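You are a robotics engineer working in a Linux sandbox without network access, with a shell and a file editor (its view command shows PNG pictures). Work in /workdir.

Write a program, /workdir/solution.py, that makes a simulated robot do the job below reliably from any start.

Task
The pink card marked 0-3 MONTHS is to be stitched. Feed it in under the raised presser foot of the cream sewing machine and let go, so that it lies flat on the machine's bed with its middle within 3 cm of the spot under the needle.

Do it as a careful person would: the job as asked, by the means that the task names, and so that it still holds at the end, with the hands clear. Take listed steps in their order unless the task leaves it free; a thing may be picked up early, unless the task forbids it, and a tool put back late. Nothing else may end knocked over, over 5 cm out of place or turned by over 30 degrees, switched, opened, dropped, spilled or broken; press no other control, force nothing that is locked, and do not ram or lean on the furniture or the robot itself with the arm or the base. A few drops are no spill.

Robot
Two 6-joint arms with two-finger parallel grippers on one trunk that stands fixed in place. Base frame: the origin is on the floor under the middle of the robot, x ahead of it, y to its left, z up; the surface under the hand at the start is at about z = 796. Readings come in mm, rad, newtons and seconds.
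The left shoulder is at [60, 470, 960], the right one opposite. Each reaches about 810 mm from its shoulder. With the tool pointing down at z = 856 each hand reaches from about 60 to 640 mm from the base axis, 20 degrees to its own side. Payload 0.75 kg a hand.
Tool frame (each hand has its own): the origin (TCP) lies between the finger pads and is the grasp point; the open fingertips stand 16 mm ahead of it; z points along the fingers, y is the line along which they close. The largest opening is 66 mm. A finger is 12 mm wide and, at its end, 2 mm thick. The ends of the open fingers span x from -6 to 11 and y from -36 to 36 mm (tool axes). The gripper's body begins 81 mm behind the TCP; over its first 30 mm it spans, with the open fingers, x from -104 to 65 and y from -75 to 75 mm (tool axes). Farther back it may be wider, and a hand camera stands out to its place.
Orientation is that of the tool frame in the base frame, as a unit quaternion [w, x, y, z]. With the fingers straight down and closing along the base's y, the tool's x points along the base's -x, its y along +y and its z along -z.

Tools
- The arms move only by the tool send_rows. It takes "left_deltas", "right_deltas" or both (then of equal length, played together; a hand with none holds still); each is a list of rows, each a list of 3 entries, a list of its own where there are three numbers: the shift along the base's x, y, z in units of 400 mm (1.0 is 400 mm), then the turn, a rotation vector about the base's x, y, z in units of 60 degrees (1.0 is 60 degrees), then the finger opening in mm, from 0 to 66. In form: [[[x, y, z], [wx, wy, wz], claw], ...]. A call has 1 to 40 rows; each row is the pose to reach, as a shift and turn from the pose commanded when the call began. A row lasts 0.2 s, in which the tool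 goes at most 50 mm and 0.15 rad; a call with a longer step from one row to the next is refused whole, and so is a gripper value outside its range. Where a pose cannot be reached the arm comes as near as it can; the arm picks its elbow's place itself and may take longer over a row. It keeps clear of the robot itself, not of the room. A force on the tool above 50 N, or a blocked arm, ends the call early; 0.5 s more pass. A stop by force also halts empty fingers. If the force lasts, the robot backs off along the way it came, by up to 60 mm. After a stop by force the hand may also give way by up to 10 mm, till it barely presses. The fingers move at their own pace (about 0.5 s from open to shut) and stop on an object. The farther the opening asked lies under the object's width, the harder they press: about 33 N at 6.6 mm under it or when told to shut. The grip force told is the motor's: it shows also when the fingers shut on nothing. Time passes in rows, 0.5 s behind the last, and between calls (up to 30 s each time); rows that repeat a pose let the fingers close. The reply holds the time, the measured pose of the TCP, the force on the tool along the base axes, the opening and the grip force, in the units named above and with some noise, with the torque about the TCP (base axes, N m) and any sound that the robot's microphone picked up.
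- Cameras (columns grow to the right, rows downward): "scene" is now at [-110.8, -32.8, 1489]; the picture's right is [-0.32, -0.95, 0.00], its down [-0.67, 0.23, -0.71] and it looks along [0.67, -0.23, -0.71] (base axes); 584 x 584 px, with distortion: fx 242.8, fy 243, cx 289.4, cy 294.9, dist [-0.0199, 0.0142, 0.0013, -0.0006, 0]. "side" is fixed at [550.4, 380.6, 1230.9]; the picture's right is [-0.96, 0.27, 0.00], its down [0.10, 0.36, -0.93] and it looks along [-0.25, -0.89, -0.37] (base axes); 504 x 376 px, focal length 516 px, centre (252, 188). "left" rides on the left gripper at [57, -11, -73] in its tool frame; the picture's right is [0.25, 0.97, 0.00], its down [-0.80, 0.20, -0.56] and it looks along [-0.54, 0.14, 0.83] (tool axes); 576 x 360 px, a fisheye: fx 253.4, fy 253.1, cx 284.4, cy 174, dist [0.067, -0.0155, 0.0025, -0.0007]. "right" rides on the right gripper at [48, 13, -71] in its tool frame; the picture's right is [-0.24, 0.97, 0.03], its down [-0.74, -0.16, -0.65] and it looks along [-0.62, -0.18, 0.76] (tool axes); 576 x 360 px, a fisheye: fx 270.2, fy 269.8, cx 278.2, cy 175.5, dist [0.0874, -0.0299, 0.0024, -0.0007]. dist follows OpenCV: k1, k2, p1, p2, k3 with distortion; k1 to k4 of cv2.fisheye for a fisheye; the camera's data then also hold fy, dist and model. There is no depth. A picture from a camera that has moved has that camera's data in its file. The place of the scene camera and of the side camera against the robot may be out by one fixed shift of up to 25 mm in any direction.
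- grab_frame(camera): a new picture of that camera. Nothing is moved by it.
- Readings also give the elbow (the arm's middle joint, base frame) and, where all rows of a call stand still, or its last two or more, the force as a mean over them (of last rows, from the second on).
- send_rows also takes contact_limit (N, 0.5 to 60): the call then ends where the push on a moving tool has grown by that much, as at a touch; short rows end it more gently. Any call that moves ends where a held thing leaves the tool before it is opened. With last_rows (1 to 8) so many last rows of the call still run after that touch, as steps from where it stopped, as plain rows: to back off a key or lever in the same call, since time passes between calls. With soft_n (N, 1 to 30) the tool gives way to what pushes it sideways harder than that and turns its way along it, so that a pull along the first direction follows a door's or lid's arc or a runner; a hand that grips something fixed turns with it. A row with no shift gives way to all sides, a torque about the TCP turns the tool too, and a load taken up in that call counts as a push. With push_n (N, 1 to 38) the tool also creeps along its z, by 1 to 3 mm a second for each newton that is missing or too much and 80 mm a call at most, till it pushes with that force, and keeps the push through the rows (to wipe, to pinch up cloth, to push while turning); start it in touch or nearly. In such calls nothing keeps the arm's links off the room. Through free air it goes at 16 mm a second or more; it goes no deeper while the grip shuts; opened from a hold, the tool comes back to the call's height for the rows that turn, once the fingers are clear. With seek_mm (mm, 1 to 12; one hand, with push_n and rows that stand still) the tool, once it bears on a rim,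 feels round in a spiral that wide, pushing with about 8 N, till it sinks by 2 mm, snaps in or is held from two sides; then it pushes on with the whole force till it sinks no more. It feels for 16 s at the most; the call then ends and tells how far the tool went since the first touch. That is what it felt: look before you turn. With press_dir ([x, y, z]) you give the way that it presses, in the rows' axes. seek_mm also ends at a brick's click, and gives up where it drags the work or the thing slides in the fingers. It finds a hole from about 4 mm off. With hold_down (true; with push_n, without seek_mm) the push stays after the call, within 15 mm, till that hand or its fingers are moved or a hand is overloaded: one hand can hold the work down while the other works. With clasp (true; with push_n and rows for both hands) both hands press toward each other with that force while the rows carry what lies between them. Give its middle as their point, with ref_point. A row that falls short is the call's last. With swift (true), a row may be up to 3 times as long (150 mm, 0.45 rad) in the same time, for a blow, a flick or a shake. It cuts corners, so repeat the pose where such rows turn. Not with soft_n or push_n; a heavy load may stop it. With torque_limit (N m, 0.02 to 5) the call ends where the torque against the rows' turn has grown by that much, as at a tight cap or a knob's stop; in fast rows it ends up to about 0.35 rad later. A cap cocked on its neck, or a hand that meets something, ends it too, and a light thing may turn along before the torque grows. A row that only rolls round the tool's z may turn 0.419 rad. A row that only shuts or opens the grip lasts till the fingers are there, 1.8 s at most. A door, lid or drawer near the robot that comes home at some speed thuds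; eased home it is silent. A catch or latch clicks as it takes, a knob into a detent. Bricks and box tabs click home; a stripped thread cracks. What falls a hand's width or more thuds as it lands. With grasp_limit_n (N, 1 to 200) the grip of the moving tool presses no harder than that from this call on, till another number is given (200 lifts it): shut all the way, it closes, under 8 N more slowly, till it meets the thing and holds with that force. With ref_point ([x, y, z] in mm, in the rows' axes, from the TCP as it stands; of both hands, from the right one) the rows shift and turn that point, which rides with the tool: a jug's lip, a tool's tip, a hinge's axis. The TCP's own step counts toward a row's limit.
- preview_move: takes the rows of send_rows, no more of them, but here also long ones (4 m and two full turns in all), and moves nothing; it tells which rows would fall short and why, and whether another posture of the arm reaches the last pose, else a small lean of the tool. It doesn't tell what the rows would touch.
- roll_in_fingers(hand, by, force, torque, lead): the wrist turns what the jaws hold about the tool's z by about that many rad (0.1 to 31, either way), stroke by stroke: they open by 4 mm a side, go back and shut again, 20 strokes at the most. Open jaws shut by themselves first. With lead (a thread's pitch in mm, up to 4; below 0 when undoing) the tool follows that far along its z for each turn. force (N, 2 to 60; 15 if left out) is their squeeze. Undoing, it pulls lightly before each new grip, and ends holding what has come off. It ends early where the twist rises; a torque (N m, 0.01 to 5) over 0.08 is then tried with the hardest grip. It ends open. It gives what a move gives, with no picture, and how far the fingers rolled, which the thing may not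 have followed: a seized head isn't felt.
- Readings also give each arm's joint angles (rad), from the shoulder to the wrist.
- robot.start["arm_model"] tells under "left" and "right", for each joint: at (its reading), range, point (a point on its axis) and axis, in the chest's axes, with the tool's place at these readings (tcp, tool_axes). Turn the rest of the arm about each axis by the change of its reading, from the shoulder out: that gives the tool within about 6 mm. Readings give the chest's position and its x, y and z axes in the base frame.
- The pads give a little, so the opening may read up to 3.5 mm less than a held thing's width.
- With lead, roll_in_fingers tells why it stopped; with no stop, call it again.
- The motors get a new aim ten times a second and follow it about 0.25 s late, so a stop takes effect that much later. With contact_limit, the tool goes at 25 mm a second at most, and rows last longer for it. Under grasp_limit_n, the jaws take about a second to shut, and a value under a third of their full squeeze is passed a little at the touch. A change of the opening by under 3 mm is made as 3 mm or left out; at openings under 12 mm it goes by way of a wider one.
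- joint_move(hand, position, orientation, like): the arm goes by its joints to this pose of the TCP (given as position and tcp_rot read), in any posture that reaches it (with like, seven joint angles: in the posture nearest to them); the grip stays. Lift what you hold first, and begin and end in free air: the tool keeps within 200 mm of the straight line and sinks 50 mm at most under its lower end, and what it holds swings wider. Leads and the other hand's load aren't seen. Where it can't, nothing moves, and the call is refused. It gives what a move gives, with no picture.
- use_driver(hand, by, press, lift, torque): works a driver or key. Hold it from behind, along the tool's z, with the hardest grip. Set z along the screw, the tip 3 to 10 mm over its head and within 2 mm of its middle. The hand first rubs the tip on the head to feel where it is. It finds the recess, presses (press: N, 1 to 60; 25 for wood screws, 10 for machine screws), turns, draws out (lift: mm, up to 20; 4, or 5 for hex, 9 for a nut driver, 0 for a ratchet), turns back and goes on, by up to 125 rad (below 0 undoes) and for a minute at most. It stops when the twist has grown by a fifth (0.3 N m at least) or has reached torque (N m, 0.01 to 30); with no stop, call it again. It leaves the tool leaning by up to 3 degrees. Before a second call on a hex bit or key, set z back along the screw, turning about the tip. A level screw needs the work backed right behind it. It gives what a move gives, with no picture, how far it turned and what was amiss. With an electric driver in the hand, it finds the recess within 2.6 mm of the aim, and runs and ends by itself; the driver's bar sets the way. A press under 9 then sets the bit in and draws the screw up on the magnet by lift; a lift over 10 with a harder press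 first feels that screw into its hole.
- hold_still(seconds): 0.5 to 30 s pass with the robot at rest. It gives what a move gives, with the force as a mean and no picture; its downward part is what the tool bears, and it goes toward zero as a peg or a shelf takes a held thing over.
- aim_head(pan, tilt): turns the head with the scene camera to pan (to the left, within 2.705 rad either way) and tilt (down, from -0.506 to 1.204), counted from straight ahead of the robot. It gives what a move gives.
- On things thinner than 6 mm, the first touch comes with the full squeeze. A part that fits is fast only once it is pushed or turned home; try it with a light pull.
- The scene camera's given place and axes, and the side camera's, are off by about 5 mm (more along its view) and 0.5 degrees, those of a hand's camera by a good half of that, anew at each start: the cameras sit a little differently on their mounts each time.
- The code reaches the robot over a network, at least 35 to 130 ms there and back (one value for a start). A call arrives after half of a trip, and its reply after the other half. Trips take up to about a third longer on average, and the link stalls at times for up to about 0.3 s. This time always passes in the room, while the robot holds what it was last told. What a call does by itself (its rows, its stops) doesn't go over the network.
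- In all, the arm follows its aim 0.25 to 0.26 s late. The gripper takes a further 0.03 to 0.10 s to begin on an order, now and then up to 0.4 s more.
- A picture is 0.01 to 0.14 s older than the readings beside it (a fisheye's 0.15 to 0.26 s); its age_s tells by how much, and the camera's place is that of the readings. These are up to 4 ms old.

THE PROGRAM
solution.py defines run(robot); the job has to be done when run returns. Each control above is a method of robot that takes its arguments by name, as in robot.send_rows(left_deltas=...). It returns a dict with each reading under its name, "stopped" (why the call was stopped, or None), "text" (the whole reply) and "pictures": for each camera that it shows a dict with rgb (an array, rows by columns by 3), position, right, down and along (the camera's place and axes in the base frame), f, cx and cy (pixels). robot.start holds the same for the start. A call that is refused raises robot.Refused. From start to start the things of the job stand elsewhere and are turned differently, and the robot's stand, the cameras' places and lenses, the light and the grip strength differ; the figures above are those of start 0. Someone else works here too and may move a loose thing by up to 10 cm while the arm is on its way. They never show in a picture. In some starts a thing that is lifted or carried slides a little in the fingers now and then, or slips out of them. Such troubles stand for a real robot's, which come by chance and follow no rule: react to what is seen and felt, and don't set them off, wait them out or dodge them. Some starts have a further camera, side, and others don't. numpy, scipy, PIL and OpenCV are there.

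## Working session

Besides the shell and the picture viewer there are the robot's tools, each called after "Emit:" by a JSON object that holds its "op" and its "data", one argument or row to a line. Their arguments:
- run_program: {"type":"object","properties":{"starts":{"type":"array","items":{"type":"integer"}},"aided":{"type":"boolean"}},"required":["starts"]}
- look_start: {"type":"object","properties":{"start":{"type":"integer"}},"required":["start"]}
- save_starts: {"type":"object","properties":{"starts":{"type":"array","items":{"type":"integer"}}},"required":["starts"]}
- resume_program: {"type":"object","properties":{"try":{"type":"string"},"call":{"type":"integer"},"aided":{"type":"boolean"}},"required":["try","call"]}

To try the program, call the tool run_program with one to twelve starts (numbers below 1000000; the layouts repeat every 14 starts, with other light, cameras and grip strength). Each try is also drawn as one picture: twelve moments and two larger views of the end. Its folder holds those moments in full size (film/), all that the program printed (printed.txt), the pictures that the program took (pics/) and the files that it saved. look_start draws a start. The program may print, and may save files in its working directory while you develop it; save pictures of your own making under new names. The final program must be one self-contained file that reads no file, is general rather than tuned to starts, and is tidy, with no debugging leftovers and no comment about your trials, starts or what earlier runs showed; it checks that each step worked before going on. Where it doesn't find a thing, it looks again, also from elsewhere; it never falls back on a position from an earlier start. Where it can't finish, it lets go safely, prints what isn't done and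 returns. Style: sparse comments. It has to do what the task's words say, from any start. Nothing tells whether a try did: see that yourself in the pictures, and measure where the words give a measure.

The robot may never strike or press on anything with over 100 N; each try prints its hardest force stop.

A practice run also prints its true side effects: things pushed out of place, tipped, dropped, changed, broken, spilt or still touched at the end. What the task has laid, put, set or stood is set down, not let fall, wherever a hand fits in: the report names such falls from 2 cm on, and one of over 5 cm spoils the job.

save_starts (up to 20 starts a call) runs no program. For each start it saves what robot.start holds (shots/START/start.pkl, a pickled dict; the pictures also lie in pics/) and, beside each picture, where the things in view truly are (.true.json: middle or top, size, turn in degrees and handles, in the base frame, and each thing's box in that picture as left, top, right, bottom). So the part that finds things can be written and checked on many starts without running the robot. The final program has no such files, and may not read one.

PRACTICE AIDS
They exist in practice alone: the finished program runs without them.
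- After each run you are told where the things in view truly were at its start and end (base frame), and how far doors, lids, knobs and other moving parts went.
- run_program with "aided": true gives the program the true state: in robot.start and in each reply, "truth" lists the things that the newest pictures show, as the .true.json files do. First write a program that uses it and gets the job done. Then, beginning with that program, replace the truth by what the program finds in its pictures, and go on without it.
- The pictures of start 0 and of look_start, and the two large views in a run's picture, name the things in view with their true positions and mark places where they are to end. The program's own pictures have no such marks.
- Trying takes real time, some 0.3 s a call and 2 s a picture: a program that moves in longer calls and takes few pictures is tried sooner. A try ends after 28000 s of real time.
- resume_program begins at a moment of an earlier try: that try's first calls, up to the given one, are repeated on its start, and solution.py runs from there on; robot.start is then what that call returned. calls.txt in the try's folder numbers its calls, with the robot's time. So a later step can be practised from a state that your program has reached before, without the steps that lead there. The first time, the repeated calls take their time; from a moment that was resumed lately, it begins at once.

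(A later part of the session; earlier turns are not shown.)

```bash
cd /workdir; sed -n 1,500p solution.py
```

```text
"""Slide the pink card over the bench's edge, take it by its faces and feed it under the presser foot."""
import copy
import functools
import itertools

import cv2
import numpy as np
from scipy import ndimage
from scipy.optimize import least_squares
from scipy.spatial.transform import Rotation

UP = np.array([0.0, 0.0, 1.0])


class Setback(Exception):
    """A step did not work; the scene has to be looked at again."""


def unit(v):
    return v / np.maximum(np.linalg.norm(v, axis=-1, keepdims=True), 1e-9)


def turn_z(degrees):
    cos, sin = np.cos(np.radians(degrees)), np.sin(np.radians(degrees))
    return np.array([[cos, -sin, 0], [sin, cos, 0], [0, 0, 1]])


def turn_by(degrees):
    return Rotation.from_rotvec(degrees, degrees=True).as_matrix()


def heading(v):
    return np.degrees(np.arctan2(v[1], v[0]))


def wrap(degrees, period=360):
    return (degrees + period / 2) % period - period / 2


def box_distance(local, half):
    """Signed distance of points from a box about the origin."""
    over = np.abs(local) - half
    return np.linalg.norm(np.maximum(over, 0), axis=-1) + np.minimum(over.max(-1), 0)


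class Place:
    """A level frame: an origin and a heading in degrees."""

    def __init__(self, origin, yaw):
        self.origin, self.yaw, self.axes = np.array(origin, float), float(yaw), turn_z(yaw)

    def local(self, points):
        return (points - self.origin) @ self.axes

    def world(self, points):
        return self.origin + np.asarray(points, float) @ self.axes.T


# ---------------------------------------------------------------- cameras

class View:
    """A picture with its lens model and pose."""

    def __init__(self, picture):
        self.rgb = np.asarray(picture["rgb"], np.float32)
        self.origin = np.array(picture["position"], float)
        self.axes = np.array([picture["right"], picture["down"], picture["along"]], float).T
        self.focal = np.array([picture["f"], picture.get("fy", picture["f"])], float)
        self.centre = np.array([picture["cx"], picture["cy"]], float)
        self.dist = np.array(picture.get("dist", np.zeros(5)), float)
        self.fisheye = picture.get("model") == "fisheye"

    def moved(self, shift, turn=(0, 0, 0), about=None):
        view, rot = copy.copy(self), turn_by(turn)
        about = self.origin if about is None else about
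        view.origin, view.axes = about + shift + rot @ (self.origin - about), rot @ self.axes
        return view

    def _distort(self, m):
        k, r2 = self.dist, (m * m).sum(-1, keepdims=True)
        if self.fisheye:
            return m * (1 + r2 * (k[0] + r2 * (k[1] + r2 * (k[2] + r2 * k[3]))))
        tangent = k[[3, 2]]
        return m * (1 + r2 * (k[0] + r2 * (k[1] + r2 * k[4])) + 2 * (m @ tangent)[..., None]) + r2 * tangent

    def pixels(self, points):
        c = (np.asarray(points, float) - self.origin) @ self.axes
        if self.fisheye:
            m = unit(c[..., :2]) * np.minimum(np.arccos(unit(c)[..., 2:]), 1.5)
        else:
            m = c[..., :2] / np.maximum(c[..., 2:], 1.0)
        return self._distort(m) * self.focal + self.centre

    def rays(self, pixels):
        seen = (np.asarray(pixels, float) - self.centre) / self.focal
        m = seen.copy()
        for _ in range(12):
            m += 0.85 * (seen - self._distort(m))
        r = np.linalg.norm(m, axis=-1, keepdims=True)
        parts = [unit(m) * np.sin(r), np.cos(r)] if self.fisheye else [m, np.ones_like(r)]
        return unit(np.concatenate(parts, -1)) @ self.axes.T

    def on_level(self, pixels, z):
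        rays = self.rays(pixels)
        return self.origin + rays * (z - self.origin[2]) / np.minimum(rays[..., 2:], -0.02)

    def shows(self, pixels, margin=2):
        size = np.array(self.rgb.shape[1::-1])
        return ((pixels >= margin) & (pixels <= size - 1 - margin)).all(-1)

    def colours(self, pixels):
        """Colours at a grid of pixel places."""
        return cv2.remap(self.rgb, np.float32(pixels), None, cv2.INTER_LINEAR, borderMode=cv2.BORDER_REPLICATE)

    def chroma(self):
        """Log ratios of red and of blue to green."""
        log = np.log(cv2.GaussianBlur(self.rgb, (0, 0), 0.9) + 8)
        return log[..., 0] - log[..., 1], log[..., 2] - log[..., 1]


def blobs(mask, least):
    mask = cv2.morphologyEx(np.uint8(mask), cv2.MORPH_OPEN, np.ones((3, 3), np.uint8))
    found = cv2.findContours(mask, cv2.RETR_EXTERNAL, cv2.CHAIN_APPROX_NONE)[0]
    return [np.float32(c[:, 0]) for c in found if cv2.contourArea(c) >= least]


def sharpen_outline(view, contour):
    """Sub-pixel rim of a blob, and each point's trust, which is low where something dark may hide the rest."""
    smooth = ndimage.gaussian_filter1d(contour, 1.5, axis=0, mode="wrap")
    along = unit(np.roll(smooth, -2, 0) - np.roll(smooth, 2, 0))
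    out = along[:, ::-1] * [1, -1] * np.sign(cv2.contourArea(contour, True))
    keep = slice(None, None, 1 + len(contour) // 200)
    points, out = smooth[keep], out[keep]
    steps = np.arange(-2.5, 3.6, 0.5)
    strip = view.colours(points[:, None] + steps[:, None] * out[:, None])
    inner, outer = strip[:, :2].mean(1), strip[:, -2:].mean(1)
    # Brightness counts less than hue, because of print and shadows.
    axis, grey = inner - outer, unit(inner)
    axis -= 0.9 * grey * (axis * grey).sum(1, keepdims=True)
    share = np.einsum("nsc,nc->ns", strip - outer[:, None], axis) / (((inner - outer) * axis).sum(1)[:, None] + 1e-3)
    rim = points + out * (steps[0] - 0.25 + 0.5 * np.clip(share, -0.2, 1.2).sum(1))[:, None]
    hidden = (outer[:, 0] < 0.45 * np.median(inner[:, 0])) | ~view.shows(points, 3)
    return rim, np.where(hidden, 0.3, 1.0)


# ---------------------------------------------------------------- finding things
# Proportions in mm at scale 1; the scale itself is measured in each run.

CARD = np.array([60.0, 36.0])       # half length and half width
CARD_THICK = 2.4
BENCH_HEIGHT = 810.0                # only a first guess of the scale is taken from it
BED_HEIGHT = 65.8
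PLATE = np.array([37.5, 33.0])      # the needle plate, halves
PLATE_BEHIND = 11.5                 # its middle lies this far behind the needle
HEAD, HEAD_MIDDLE = np.array([49.0, 33.0, 66.0]), np.array([10.0, 3.0, 140.0])
BED_FRONT, BED_LEFT = 69.5, 66.5    # from the needle to the bed's sides
DECK_FRONT, DECK_TOP = 182.0, 833.0  # the robot's own base plate
CORNERS = np.array([[1, 1], [-1, 1], [-1, -1], [1, -1]])


def rectangle(half):
    return np.c_[CORNERS * half, np.zeros(4)]


class Outline:
    """A four-cornered shape fitted to rim points; shape(x) gives its corners, x is expected within spread of 0."""

    def __init__(self, view, rim, trust, shape, spread, thick=0.0, first=None):
        rays, spread = view.rays(rim), np.array(spread, float)

        def gaps(x):
            corners = shape(x) - view.origin
            after = np.roll(corners, -1, 0)
            normals = unit(np.cross(corners, after))
            normals *= -np.sign(normals @ corners.mean(0))[:, None]
            rise = thick * np.abs(normals[:, 2]) / np.linalg.norm(corners + after, axis=1)
            return (rays @ normals.T - rise).max(1) * view.focal[0]

        def errors(x, width):
            gap = gaps(x)
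            gap = np.sign(gap) * width * np.sqrt(np.log1p((gap / width) ** 2))
            return np.r_[gap * np.where(gap < 0, trust, 1.0), x / spread]

        x = np.zeros(len(spread)) if first is None else first
        for width in (12.0, 3.0, 0.8):
            x = least_squares(errors, x, args=(width,), x_scale=spread, max_nfev=25).x
        self.x, self.rim, gap = x, rim, gaps(x)
        near = 1.0 + len(rim) / 250
        corners = shape(x)
        share = np.linspace(0.05, 0.95, 10)[:, None]
        marks = view.pixels(corners[:, None] * (1 - share) + np.roll(corners, -1, 0)[:, None] * share)
        apart = np.linalg.norm(marks[:, :, None] - rim, axis=-1)
        self.sides = ((apart < 1.2 + near) & (np.abs(gap) < near)).any(-1).mean(-1)
        self.score = self.sides.mean() - 2 * np.mean(gap > 2 * near)
        self.pinned = min(self.sides[0::2].max(), self.sides[1::2].max()) >= 0.35


def pink_rims(view, fits):
    """Rims of the pink blobs that pass the test fits(contour), cut out at several colour levels."""
    red, blue = view.chroma()
    bright = cv2.GaussianBlur(view.rgb[..., 0], (0, 0), 0.9)
    # Where the picture is overexposed, things may be redder than they look.
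    reds, seen = [red + more * np.clip((bright - 215) / 30, 0, 1) for more in (0, 0.13)], set()
    for red, low_red, low_blue in itertools.product(reds, (0.09, 0.17, 0.27, 0.4), (-0.17, -0.09, -0.02, 0.06)):
        mask = (red > low_red) & (red < 1.15) & (blue > low_blue) & (blue < red) & (bright > 40)
        mask &= bright > 0.45 * cv2.dilate(bright * mask, np.ones((15, 15), np.uint8))
        mask = cv2.morphologyEx(np.uint8(mask), cv2.MORPH_CLOSE, np.ones((3, 3), np.uint8))
        for contour in blobs(mask, 60):
            key = cv2.boundingRect(contour)
            if key not in seen and fits(contour):
                seen.add(key)
                yield sharpen_outline(view, contour)


def flat_box(view, pixels, z):
    """Middle and heading, length and width of what the pixels cover on a level."""
    middle, (a, b), angle = cv2.minAreaRect(np.float32(view.on_level(pixels, z)[:, :2]))
    return Place([*middle, z], wrap(angle + 90 * (b > a), 180)), max(a, b), min(a, b)


def has_print(view, card, scale):
    grid = np.stack(np.meshgrid(np.linspace(-45, 45, 24), np.linspace(-27, 27, 19), [0.0], indexing="ij"), -1)
    bands = view.colours(view.pixels(card.world(grid[:, :, 0] * scale)))[..., 0].mean(0)
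    return bands.min() < 0.93 * np.median(bands)


def find_cards(view, z, scale, free_size=False, guess=None):
    """What might be the card lying flat at height z, the best first: (fit, place, scale)."""
    slack, found = 1.6 if free_size else 1.25, []

    def fits(contour):
        box, length, width = flat_box(view, contour, z)
        return (150 < box.origin[0] < 1200 and abs(box.origin[1]) < 1000
                and 50 < length / scale < 125 * slack and 25 < width / scale < 75 * slack)

    for rim, trust in pink_rims(view, fits):
        box, length, _ = flat_box(view, rim, z)
        size = length / (2 * CARD[0]) if free_size else scale
        near = guess is not None and np.linalg.norm(guess.origin - box.origin) < 60
        for first in [box, Place([*guess.origin[:2], z], guess.yaw)] if near else [box]:
            def place(x):
                return Place(first.origin + [x[0], x[1], 0], first.yaw + x[2])

            fit = Outline(view, rim, trust, lambda x: place(x).world(rectangle(CARD * (size + x[3]))),
                          [30, 30, 30, 0.2 if free_size else 0.006], CARD_THICK)
            if fit.pinned and (not free_size or has_print(view, place(fit.x), size + fit.x[3])):
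                found.append((fit, place(fit.x), size + fit.x[3]))
    return sorted(found, key=lambda f: -f[0].score)


def find_leaning(view, machine, scale):
    """(score, corners) of the card as it might lean against the bed's front or left side."""
    z, found = machine.origin[2] - 30, []

    def fits(contour):
        box, length, _ = flat_box(view, contour, z)
        return box_distance(machine.local(box.origin)[:2] / scale + [0, 100], [140, 240]) < 0 and 50 < length < 220

    for rim, trust in pink_rims(view, fits):
        for (turn, side), half in itertools.product(((0, BED_FRONT), (-90, BED_LEFT)), (CARD, CARD[::-1])):
            frame = Place(machine.origin - BED_HEIGHT * scale * UP, machine.yaw + turn)
            along = frame.local(flat_box(view, rim, z)[0].origin)[1] / scale

            def shape(x):
                tilt = np.radians(np.clip(50 + x[1], 15, 88))
                out = min(BED_HEIGHT / np.tan(tilt), 2 * half[0] * np.cos(tilt)) + side + x[2]
                corners = Rotation.from_euler("ZY", [x[3], -tilt]).apply(rectangle(half) + [half[0], 0, 0])
                return frame.world((corners + [-out, along + x[0], 0]) * scale)

            fit = Outline(view, rim, trust, shape, [30, 15, 4, 0.15], CARD_THICK)
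            if abs(fit.x[2]) < 16:
                found.append((fit.score, shape(fit.x)))
    return max(found, key=lambda f: f[0], default=(0, None))


def strayed_share(before, now, card, scale):
    """How much of the card's colour newly shows round its outline, as a share of its face."""
    span = np.arange(-170.0, 171, 3)
    grid = np.dstack([*np.meshgrid(span, span), np.zeros((len(span),) * 2)])
    outside = box_distance(grid[..., :2], CARD * scale)
    old, new = (np.log(cv2.GaussianBlur(view.colours(view.pixels(card.world(grid))), (0, 0), 1) + 8)
                for view in (before, now))

    def alike(log, within):
        red, green, blue = np.moveaxis(log - np.median(old[outside < -6], axis=0), -1, 0)
        return (red - green > -within) & (np.abs(blue - green) < within) & (red > -0.7)

    return np.sum(alike(new, 0.12) & ~alike(old, 0.17) & (outside > 9)) / np.sum(outside < 0)


def in_fingers(pose, points):
    """Points given ahead of the shut fingertips, to their left and above them, in the base frame."""
    return pose[0] + (np.asarray(points)[:, [1, 2, 0]] + [0, 0, TIP]) @ pose[1].T


def find_held(view, arm, held, scale):
    """The card's place in the plane of the shut fingers, counted from their tips, or None."""
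    pose = arm.pose()

    def place(x):
        return Place(held.origin + [x[0], x[1], 0], held.yaw + x[2])

    def shape(x):
        return in_fingers(pose, place(x).world(rectangle(CARD * scale)))

    expected = view.pixels(shape(np.zeros(3)))

    def fits(contour):
        return np.linalg.norm(contour.mean(0) - expected.mean(0)) < 0.7 * np.ptp(expected, axis=0).max()

    found = [Outline(view, rim, trust * ~arm.hides(view, rim), shape, [8, 8, 8], CARD_THICK)
             for rim, trust in pink_rims(view, fits)]
    fit = max(found, key=lambda f: f.score, default=None)
    if fit is None or fit.score < 0.3 or box_distance(place(fit.x).local(np.zeros(3))[:2], CARD * scale) > 8:
        return None
    return place(fit.x)


def pink_at_fingers(view, pose):
    """Whether a hand's camera shows something pink reaching out from between the shut fingertips."""
    red, blue = view.chroma()
    pink = np.float32((red > 0.25) & (red < 1.15) & (blue > -0.12) & (blue < red) & (view.rgb[..., 0] > 50))
    columns = [view.pixels(in_fingers(pose, [(ahead, 0, up) for up in range(-9, 10)])) for ahead in range(4, 29, 4)]
    return np.sum(cv2.remap(pink, np.float32(columns), None, cv2.INTER_LINEAR).max(1) > 0.5) >= 3


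def find_bench(view, card):
    """The bench's front edge near the card, as a frame whose x points in over the top."""
    depth, width = np.meshgrid(np.arange(90.0, -420, -1), np.linspace(-380, 380, 77), indexing="ij")

    def steps(yaw):
        frame = Place(card.origin - UP * CARD_THICK / 2, yaw)
        pixels = view.pixels(frame.world(np.dstack([depth, width, 0 * depth])))
        log = np.log(view.colours(pixels) + 10)
        usable = view.shows(pixels) & (view.on_level(pixels, DECK_TOP)[..., 0] > DECK_FRONT + 20)
        step = np.median((log[:-4] - log[4:]) * usable[4:, :, None], axis=1)
        return np.linalg.norm(step, axis=1), step.sum(1), frame

    yaw = max(np.arange(-20, 20.1, 1.0), key=lambda a: steps(a)[0].max())
    yaw = max(yaw + np.arange(-1, 1.1, 0.2), key=lambda a: (steps(a)[0] ** 2).sum())
    size, darker, frame = steps(yaw)
    strongest = int(size.argmax())
    if size[strongest] < 0.2:
        return None
    # The strongest step is mostly the lower edge of the front face; the top's edge is the first step before it.
    peaks = (size == ndimage.maximum_filter1d(size, 13)) & (size > 0.1) & (darker > 0)
    top = next((i for i in range(max(strongest - 65, 0), strongest) if peaks[i]), strongest)
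    return Place(frame.world([depth[top + 2, 0], 0, 0]), yaw)


def find_plate(view, machine, scale, reach, turns):
    """Search round the expected place for the dark needle plate on the light bed: (contrast, machine)."""
    step, found = 1.5, []
    span = np.arange(-reach - 50, reach + 50.1, step)
    grid = np.dstack([*np.meshgrid(span, span, indexing="ij"), np.zeros((len(span),) * 2)])
    for turn in turns:
        frame = Place(machine.world([PLATE_BEHIND * scale, 0, 0]), machine.yaw + turn)
        log = np.log(view.colours(view.pixels(frame.world(grid * scale))).min(-1) + 10)
        contrasts = []
        for axis, sign in itertools.product((0, 1), (1, -1)):
            strips = ndimage.uniform_filter(log, np.roll([3, int(1.7 * PLATE[1 - axis] / step)], axis))
            outer, inner = (np.roll(strips, -sign * round((PLATE[axis] + d) / step), axis) for d in (4, -4))
            contrasts.append(outer - inner)
        score = np.tanh(np.array(contrasts) / 0.4)
        score = 0.5 * (score.mean(0) + np.sort(score, 0)[1]) - 2 * (np.abs(grid).max(-1) > reach)
        best = np.unravel_index(score.argmax(), score.shape)
        found.append((score[best], Place(frame.world((grid[best] - [PLATE_BEHIND, 0, 0]) * scale), frame.yaw)))
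    return max(found, key=lambda f: f[0])


def plate_corners(machine, scale):
    return machine.world((rectangle(PLATE) + [PLATE_BEHIND, 0, 0]) * scale)


def plate_rim(view, machine, scale, reach):
    """Points where the picture turns lighter across the plate's expected sides."""
    corners = plate_corners(machine, scale)
    share = np.linspace(0.1, 0.9, 20)[:, None]
    marks = view.pixels(corners[:, None] * (1 - share) + np.roll(corners, -1, 0)[:, None] * share)
    out = unit(np.gradient(marks, axis=1))[..., ::-1] * [1, -1]
    marks, out = marks.reshape(-1, 2), out.reshape(-1, 2)
    out *= np.sign(((marks - marks.mean(0)) * out).sum(1, keepdims=True))
    steps = np.arange(-reach, reach + 0.1, 0.2)
    grey = view.colours(marks[:, None] + steps[:, None] * out[:, None]).mean(-1)
    rise = ndimage.gaussian_filter1d(grey, 4, axis=1, order=1, mode="nearest")
    rim = marks + steps[rise.argmax(1)][:, None] * out
    return rim[(rise.max(1) > 0.25 * np.median(rise.max(1))) & view.shows(rim)]


def teal_blobs(view, ease):
    red, blue = view.chroma()
    return blobs((red < ease - 0.16) & (blue > 0.7 * red - ease) & (blue < 0.25) & (view.rgb[..., 1] > 25), 60)


def plate_in_sight(view, machine, scale):
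    """Whether a grey plate shows there, with the light bed round it."""
    ring = np.array([p for p in itertools.product((-1, -0.5, 0, 0.5), (-1, -0.5, 0, 0.5, 1)) if max(map(abs, p)) == 1])
    rings = np.array([np.c_[ring * (PLATE + out) + [PLATE_BEHIND, 0], np.zeros(len(ring))] for out in (-8, 9)])
    inner, outer = view.colours(view.pixels(machine.world(rings * scale))).mean(-1)
    ratio = inner / (outer + 1)
    return np.mean((ratio > 0.27) & (ratio < 0.92)) >= 0.8


def find_machine(view, bench, scale):
    """The spot under the needle, from the teal head and the needle plate under it."""
    z, found = bench.origin[2] + BED_HEIGHT * scale, []
    for contour in [blob for ease in (-0.1, 0, 0.06, 0.12) for blob in teal_blobs(view, ease)]:
        middle = view.on_level((contour.min(0) + contour.max(0)) / 2, z + HEAD_MIDDLE[2] * scale)
        hull = np.array(list(itertools.product((-1, 1), repeat=3))) * HEAD * scale @ bench.axes.T
        expected = cv2.contourArea(cv2.convexHull(np.float32(view.pixels(middle + hull))))
        if 50 < bench.local(middle)[0] < 550 and 0.35 < cv2.contourArea(contour) / expected < 1.6:
            guess = Place(middle - bench.axes @ HEAD_MIDDLE * scale, bench.yaw)
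            contrast, machine = find_plate(view, guess, scale, 36, range(-18, 19, 6))
            if contrast > 0.3 and plate_in_sight(view, machine, scale):
                found.append((contrast, machine))
    if not found:
        return None
    machine = max(found, key=lambda f: f[0])[1]

    def place(x):
        return Place(machine.origin + [x[0], x[1], 0], bench.yaw + x[2])

    rim = plate_rim(view, machine, scale, 2.0)
    fit = Outline(view, rim, 1.0, lambda x: plate_corners(place(x), scale), [10, 10, 3])
    return place(fit.x)


def find_posts(view, bench, machine, scale):
    """Where other teal things stand on the bench."""
    posts = []
    for contour in teal_blobs(view, 0.03):
        cover = view.on_level(contour, bench.origin[2])
        foot = cover[np.linalg.norm(cover - view.origin, axis=1).argmin()]
        foot = foot + 30 * scale * unit((foot - view.origin) * [1, 1, 0])
        if 40 < bench.local(foot)[0] < 600 and machine.local(foot)[1] > 0:
            if cv2.pointPolygonTest(contour, view.pixels(machine.world(HEAD_MIDDLE * scale)).tolist(), True) < -8:
                posts.append(Place(foot, bench.yaw))
    return posts


def reconcile(eye, card, scale, offset, sight):
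    """Weigh the head's place of the card against a hand's, which is off by offset and was seen along sight.

    Gives the shift of the head's camera, the card's height and the scale."""
    def place(x):
        return card + x[:3] + x[3] * (card - eye)

    def errors(x):
        return np.r_[x[:3] / 13, (place(x) - card - offset - x[4] * sight) / 9, (x[4] - x[3]) / 0.025,
                     (place(x)[2] - BENCH_HEIGHT * scale * (1 + x[4])) / 9]

    x = least_squares(errors, np.zeros(5)).x
    return x[:3], place(x)[2], scale * (1 + x[4])


# ---------------------------------------------------------------- arms

UPPER, FORE, HAND, CRANK = 305.85, 300.0, 199.8, 0.196
TIP = 16.0
SINK = 2.0                          # the step by which a hand feels its way down
LOWEST = np.array([-1.7, -1.4, 0.42, -2.85, -1.72, -2.85])
HIGHEST = np.array([1.7, 1.16, 2.58, 2.85, 2.05, 2.85])
LEVEL_TOOL = np.array([[0.0, 0, 1], [0, 1, 0], [-1, 0, 0]])


@functools.lru_cache(maxsize=None)
def tool_axes(yaw, pitch, roll=0):
    """Fingers heading along yaw and dipped by pitch; at roll 0 they close sideways, at 90 up and down."""
    return Rotation.from_euler("ZYX", [yaw, pitch, roll], degrees=True).as_matrix() @ LEVEL_TOOL


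def raised(pose, height):
    return pose[0] + height * UP, pose[1]


def between(a, b, count):
    """So many poses along the straight way from pose a to pose b, without a."""
    turn = Rotation.from_matrix(b[1] @ a[1].T).as_rotvec(degrees=True)
    return [(a[0] + (b[0] - a[0]) * t, turn_by(turn * t) @ a[1]) for t in np.arange(1, count + 1) / count]


def rows_needed(a, b, step, turn=0.13):
    angle = Rotation.from_matrix(b[1] @ a[1].T).magnitude()
    return int(np.ceil(max(np.linalg.norm(b[0] - a[0]) / step, angle / turn, 1)))


def in_range(path):
    return (path > LOWEST).all() and (path < HIGHEST).all()


def shaded(eye, sights, middles, radii):
    """Which lines of sight from the eye pass through one of the balls."""
    return (np.linalg.norm(np.cross(sights[:, None], middles - eye), axis=-1) < radii).any(1)


def cheapest(options, rate):
    """Of (cost, option) pairs, the (total, result) with the least cost plus rate(option)[0]."""
    best = (np.inf, None)
    for cost, option in sorted(options, key=lambda o: o[0]):
        if cost >= best[0]:
```

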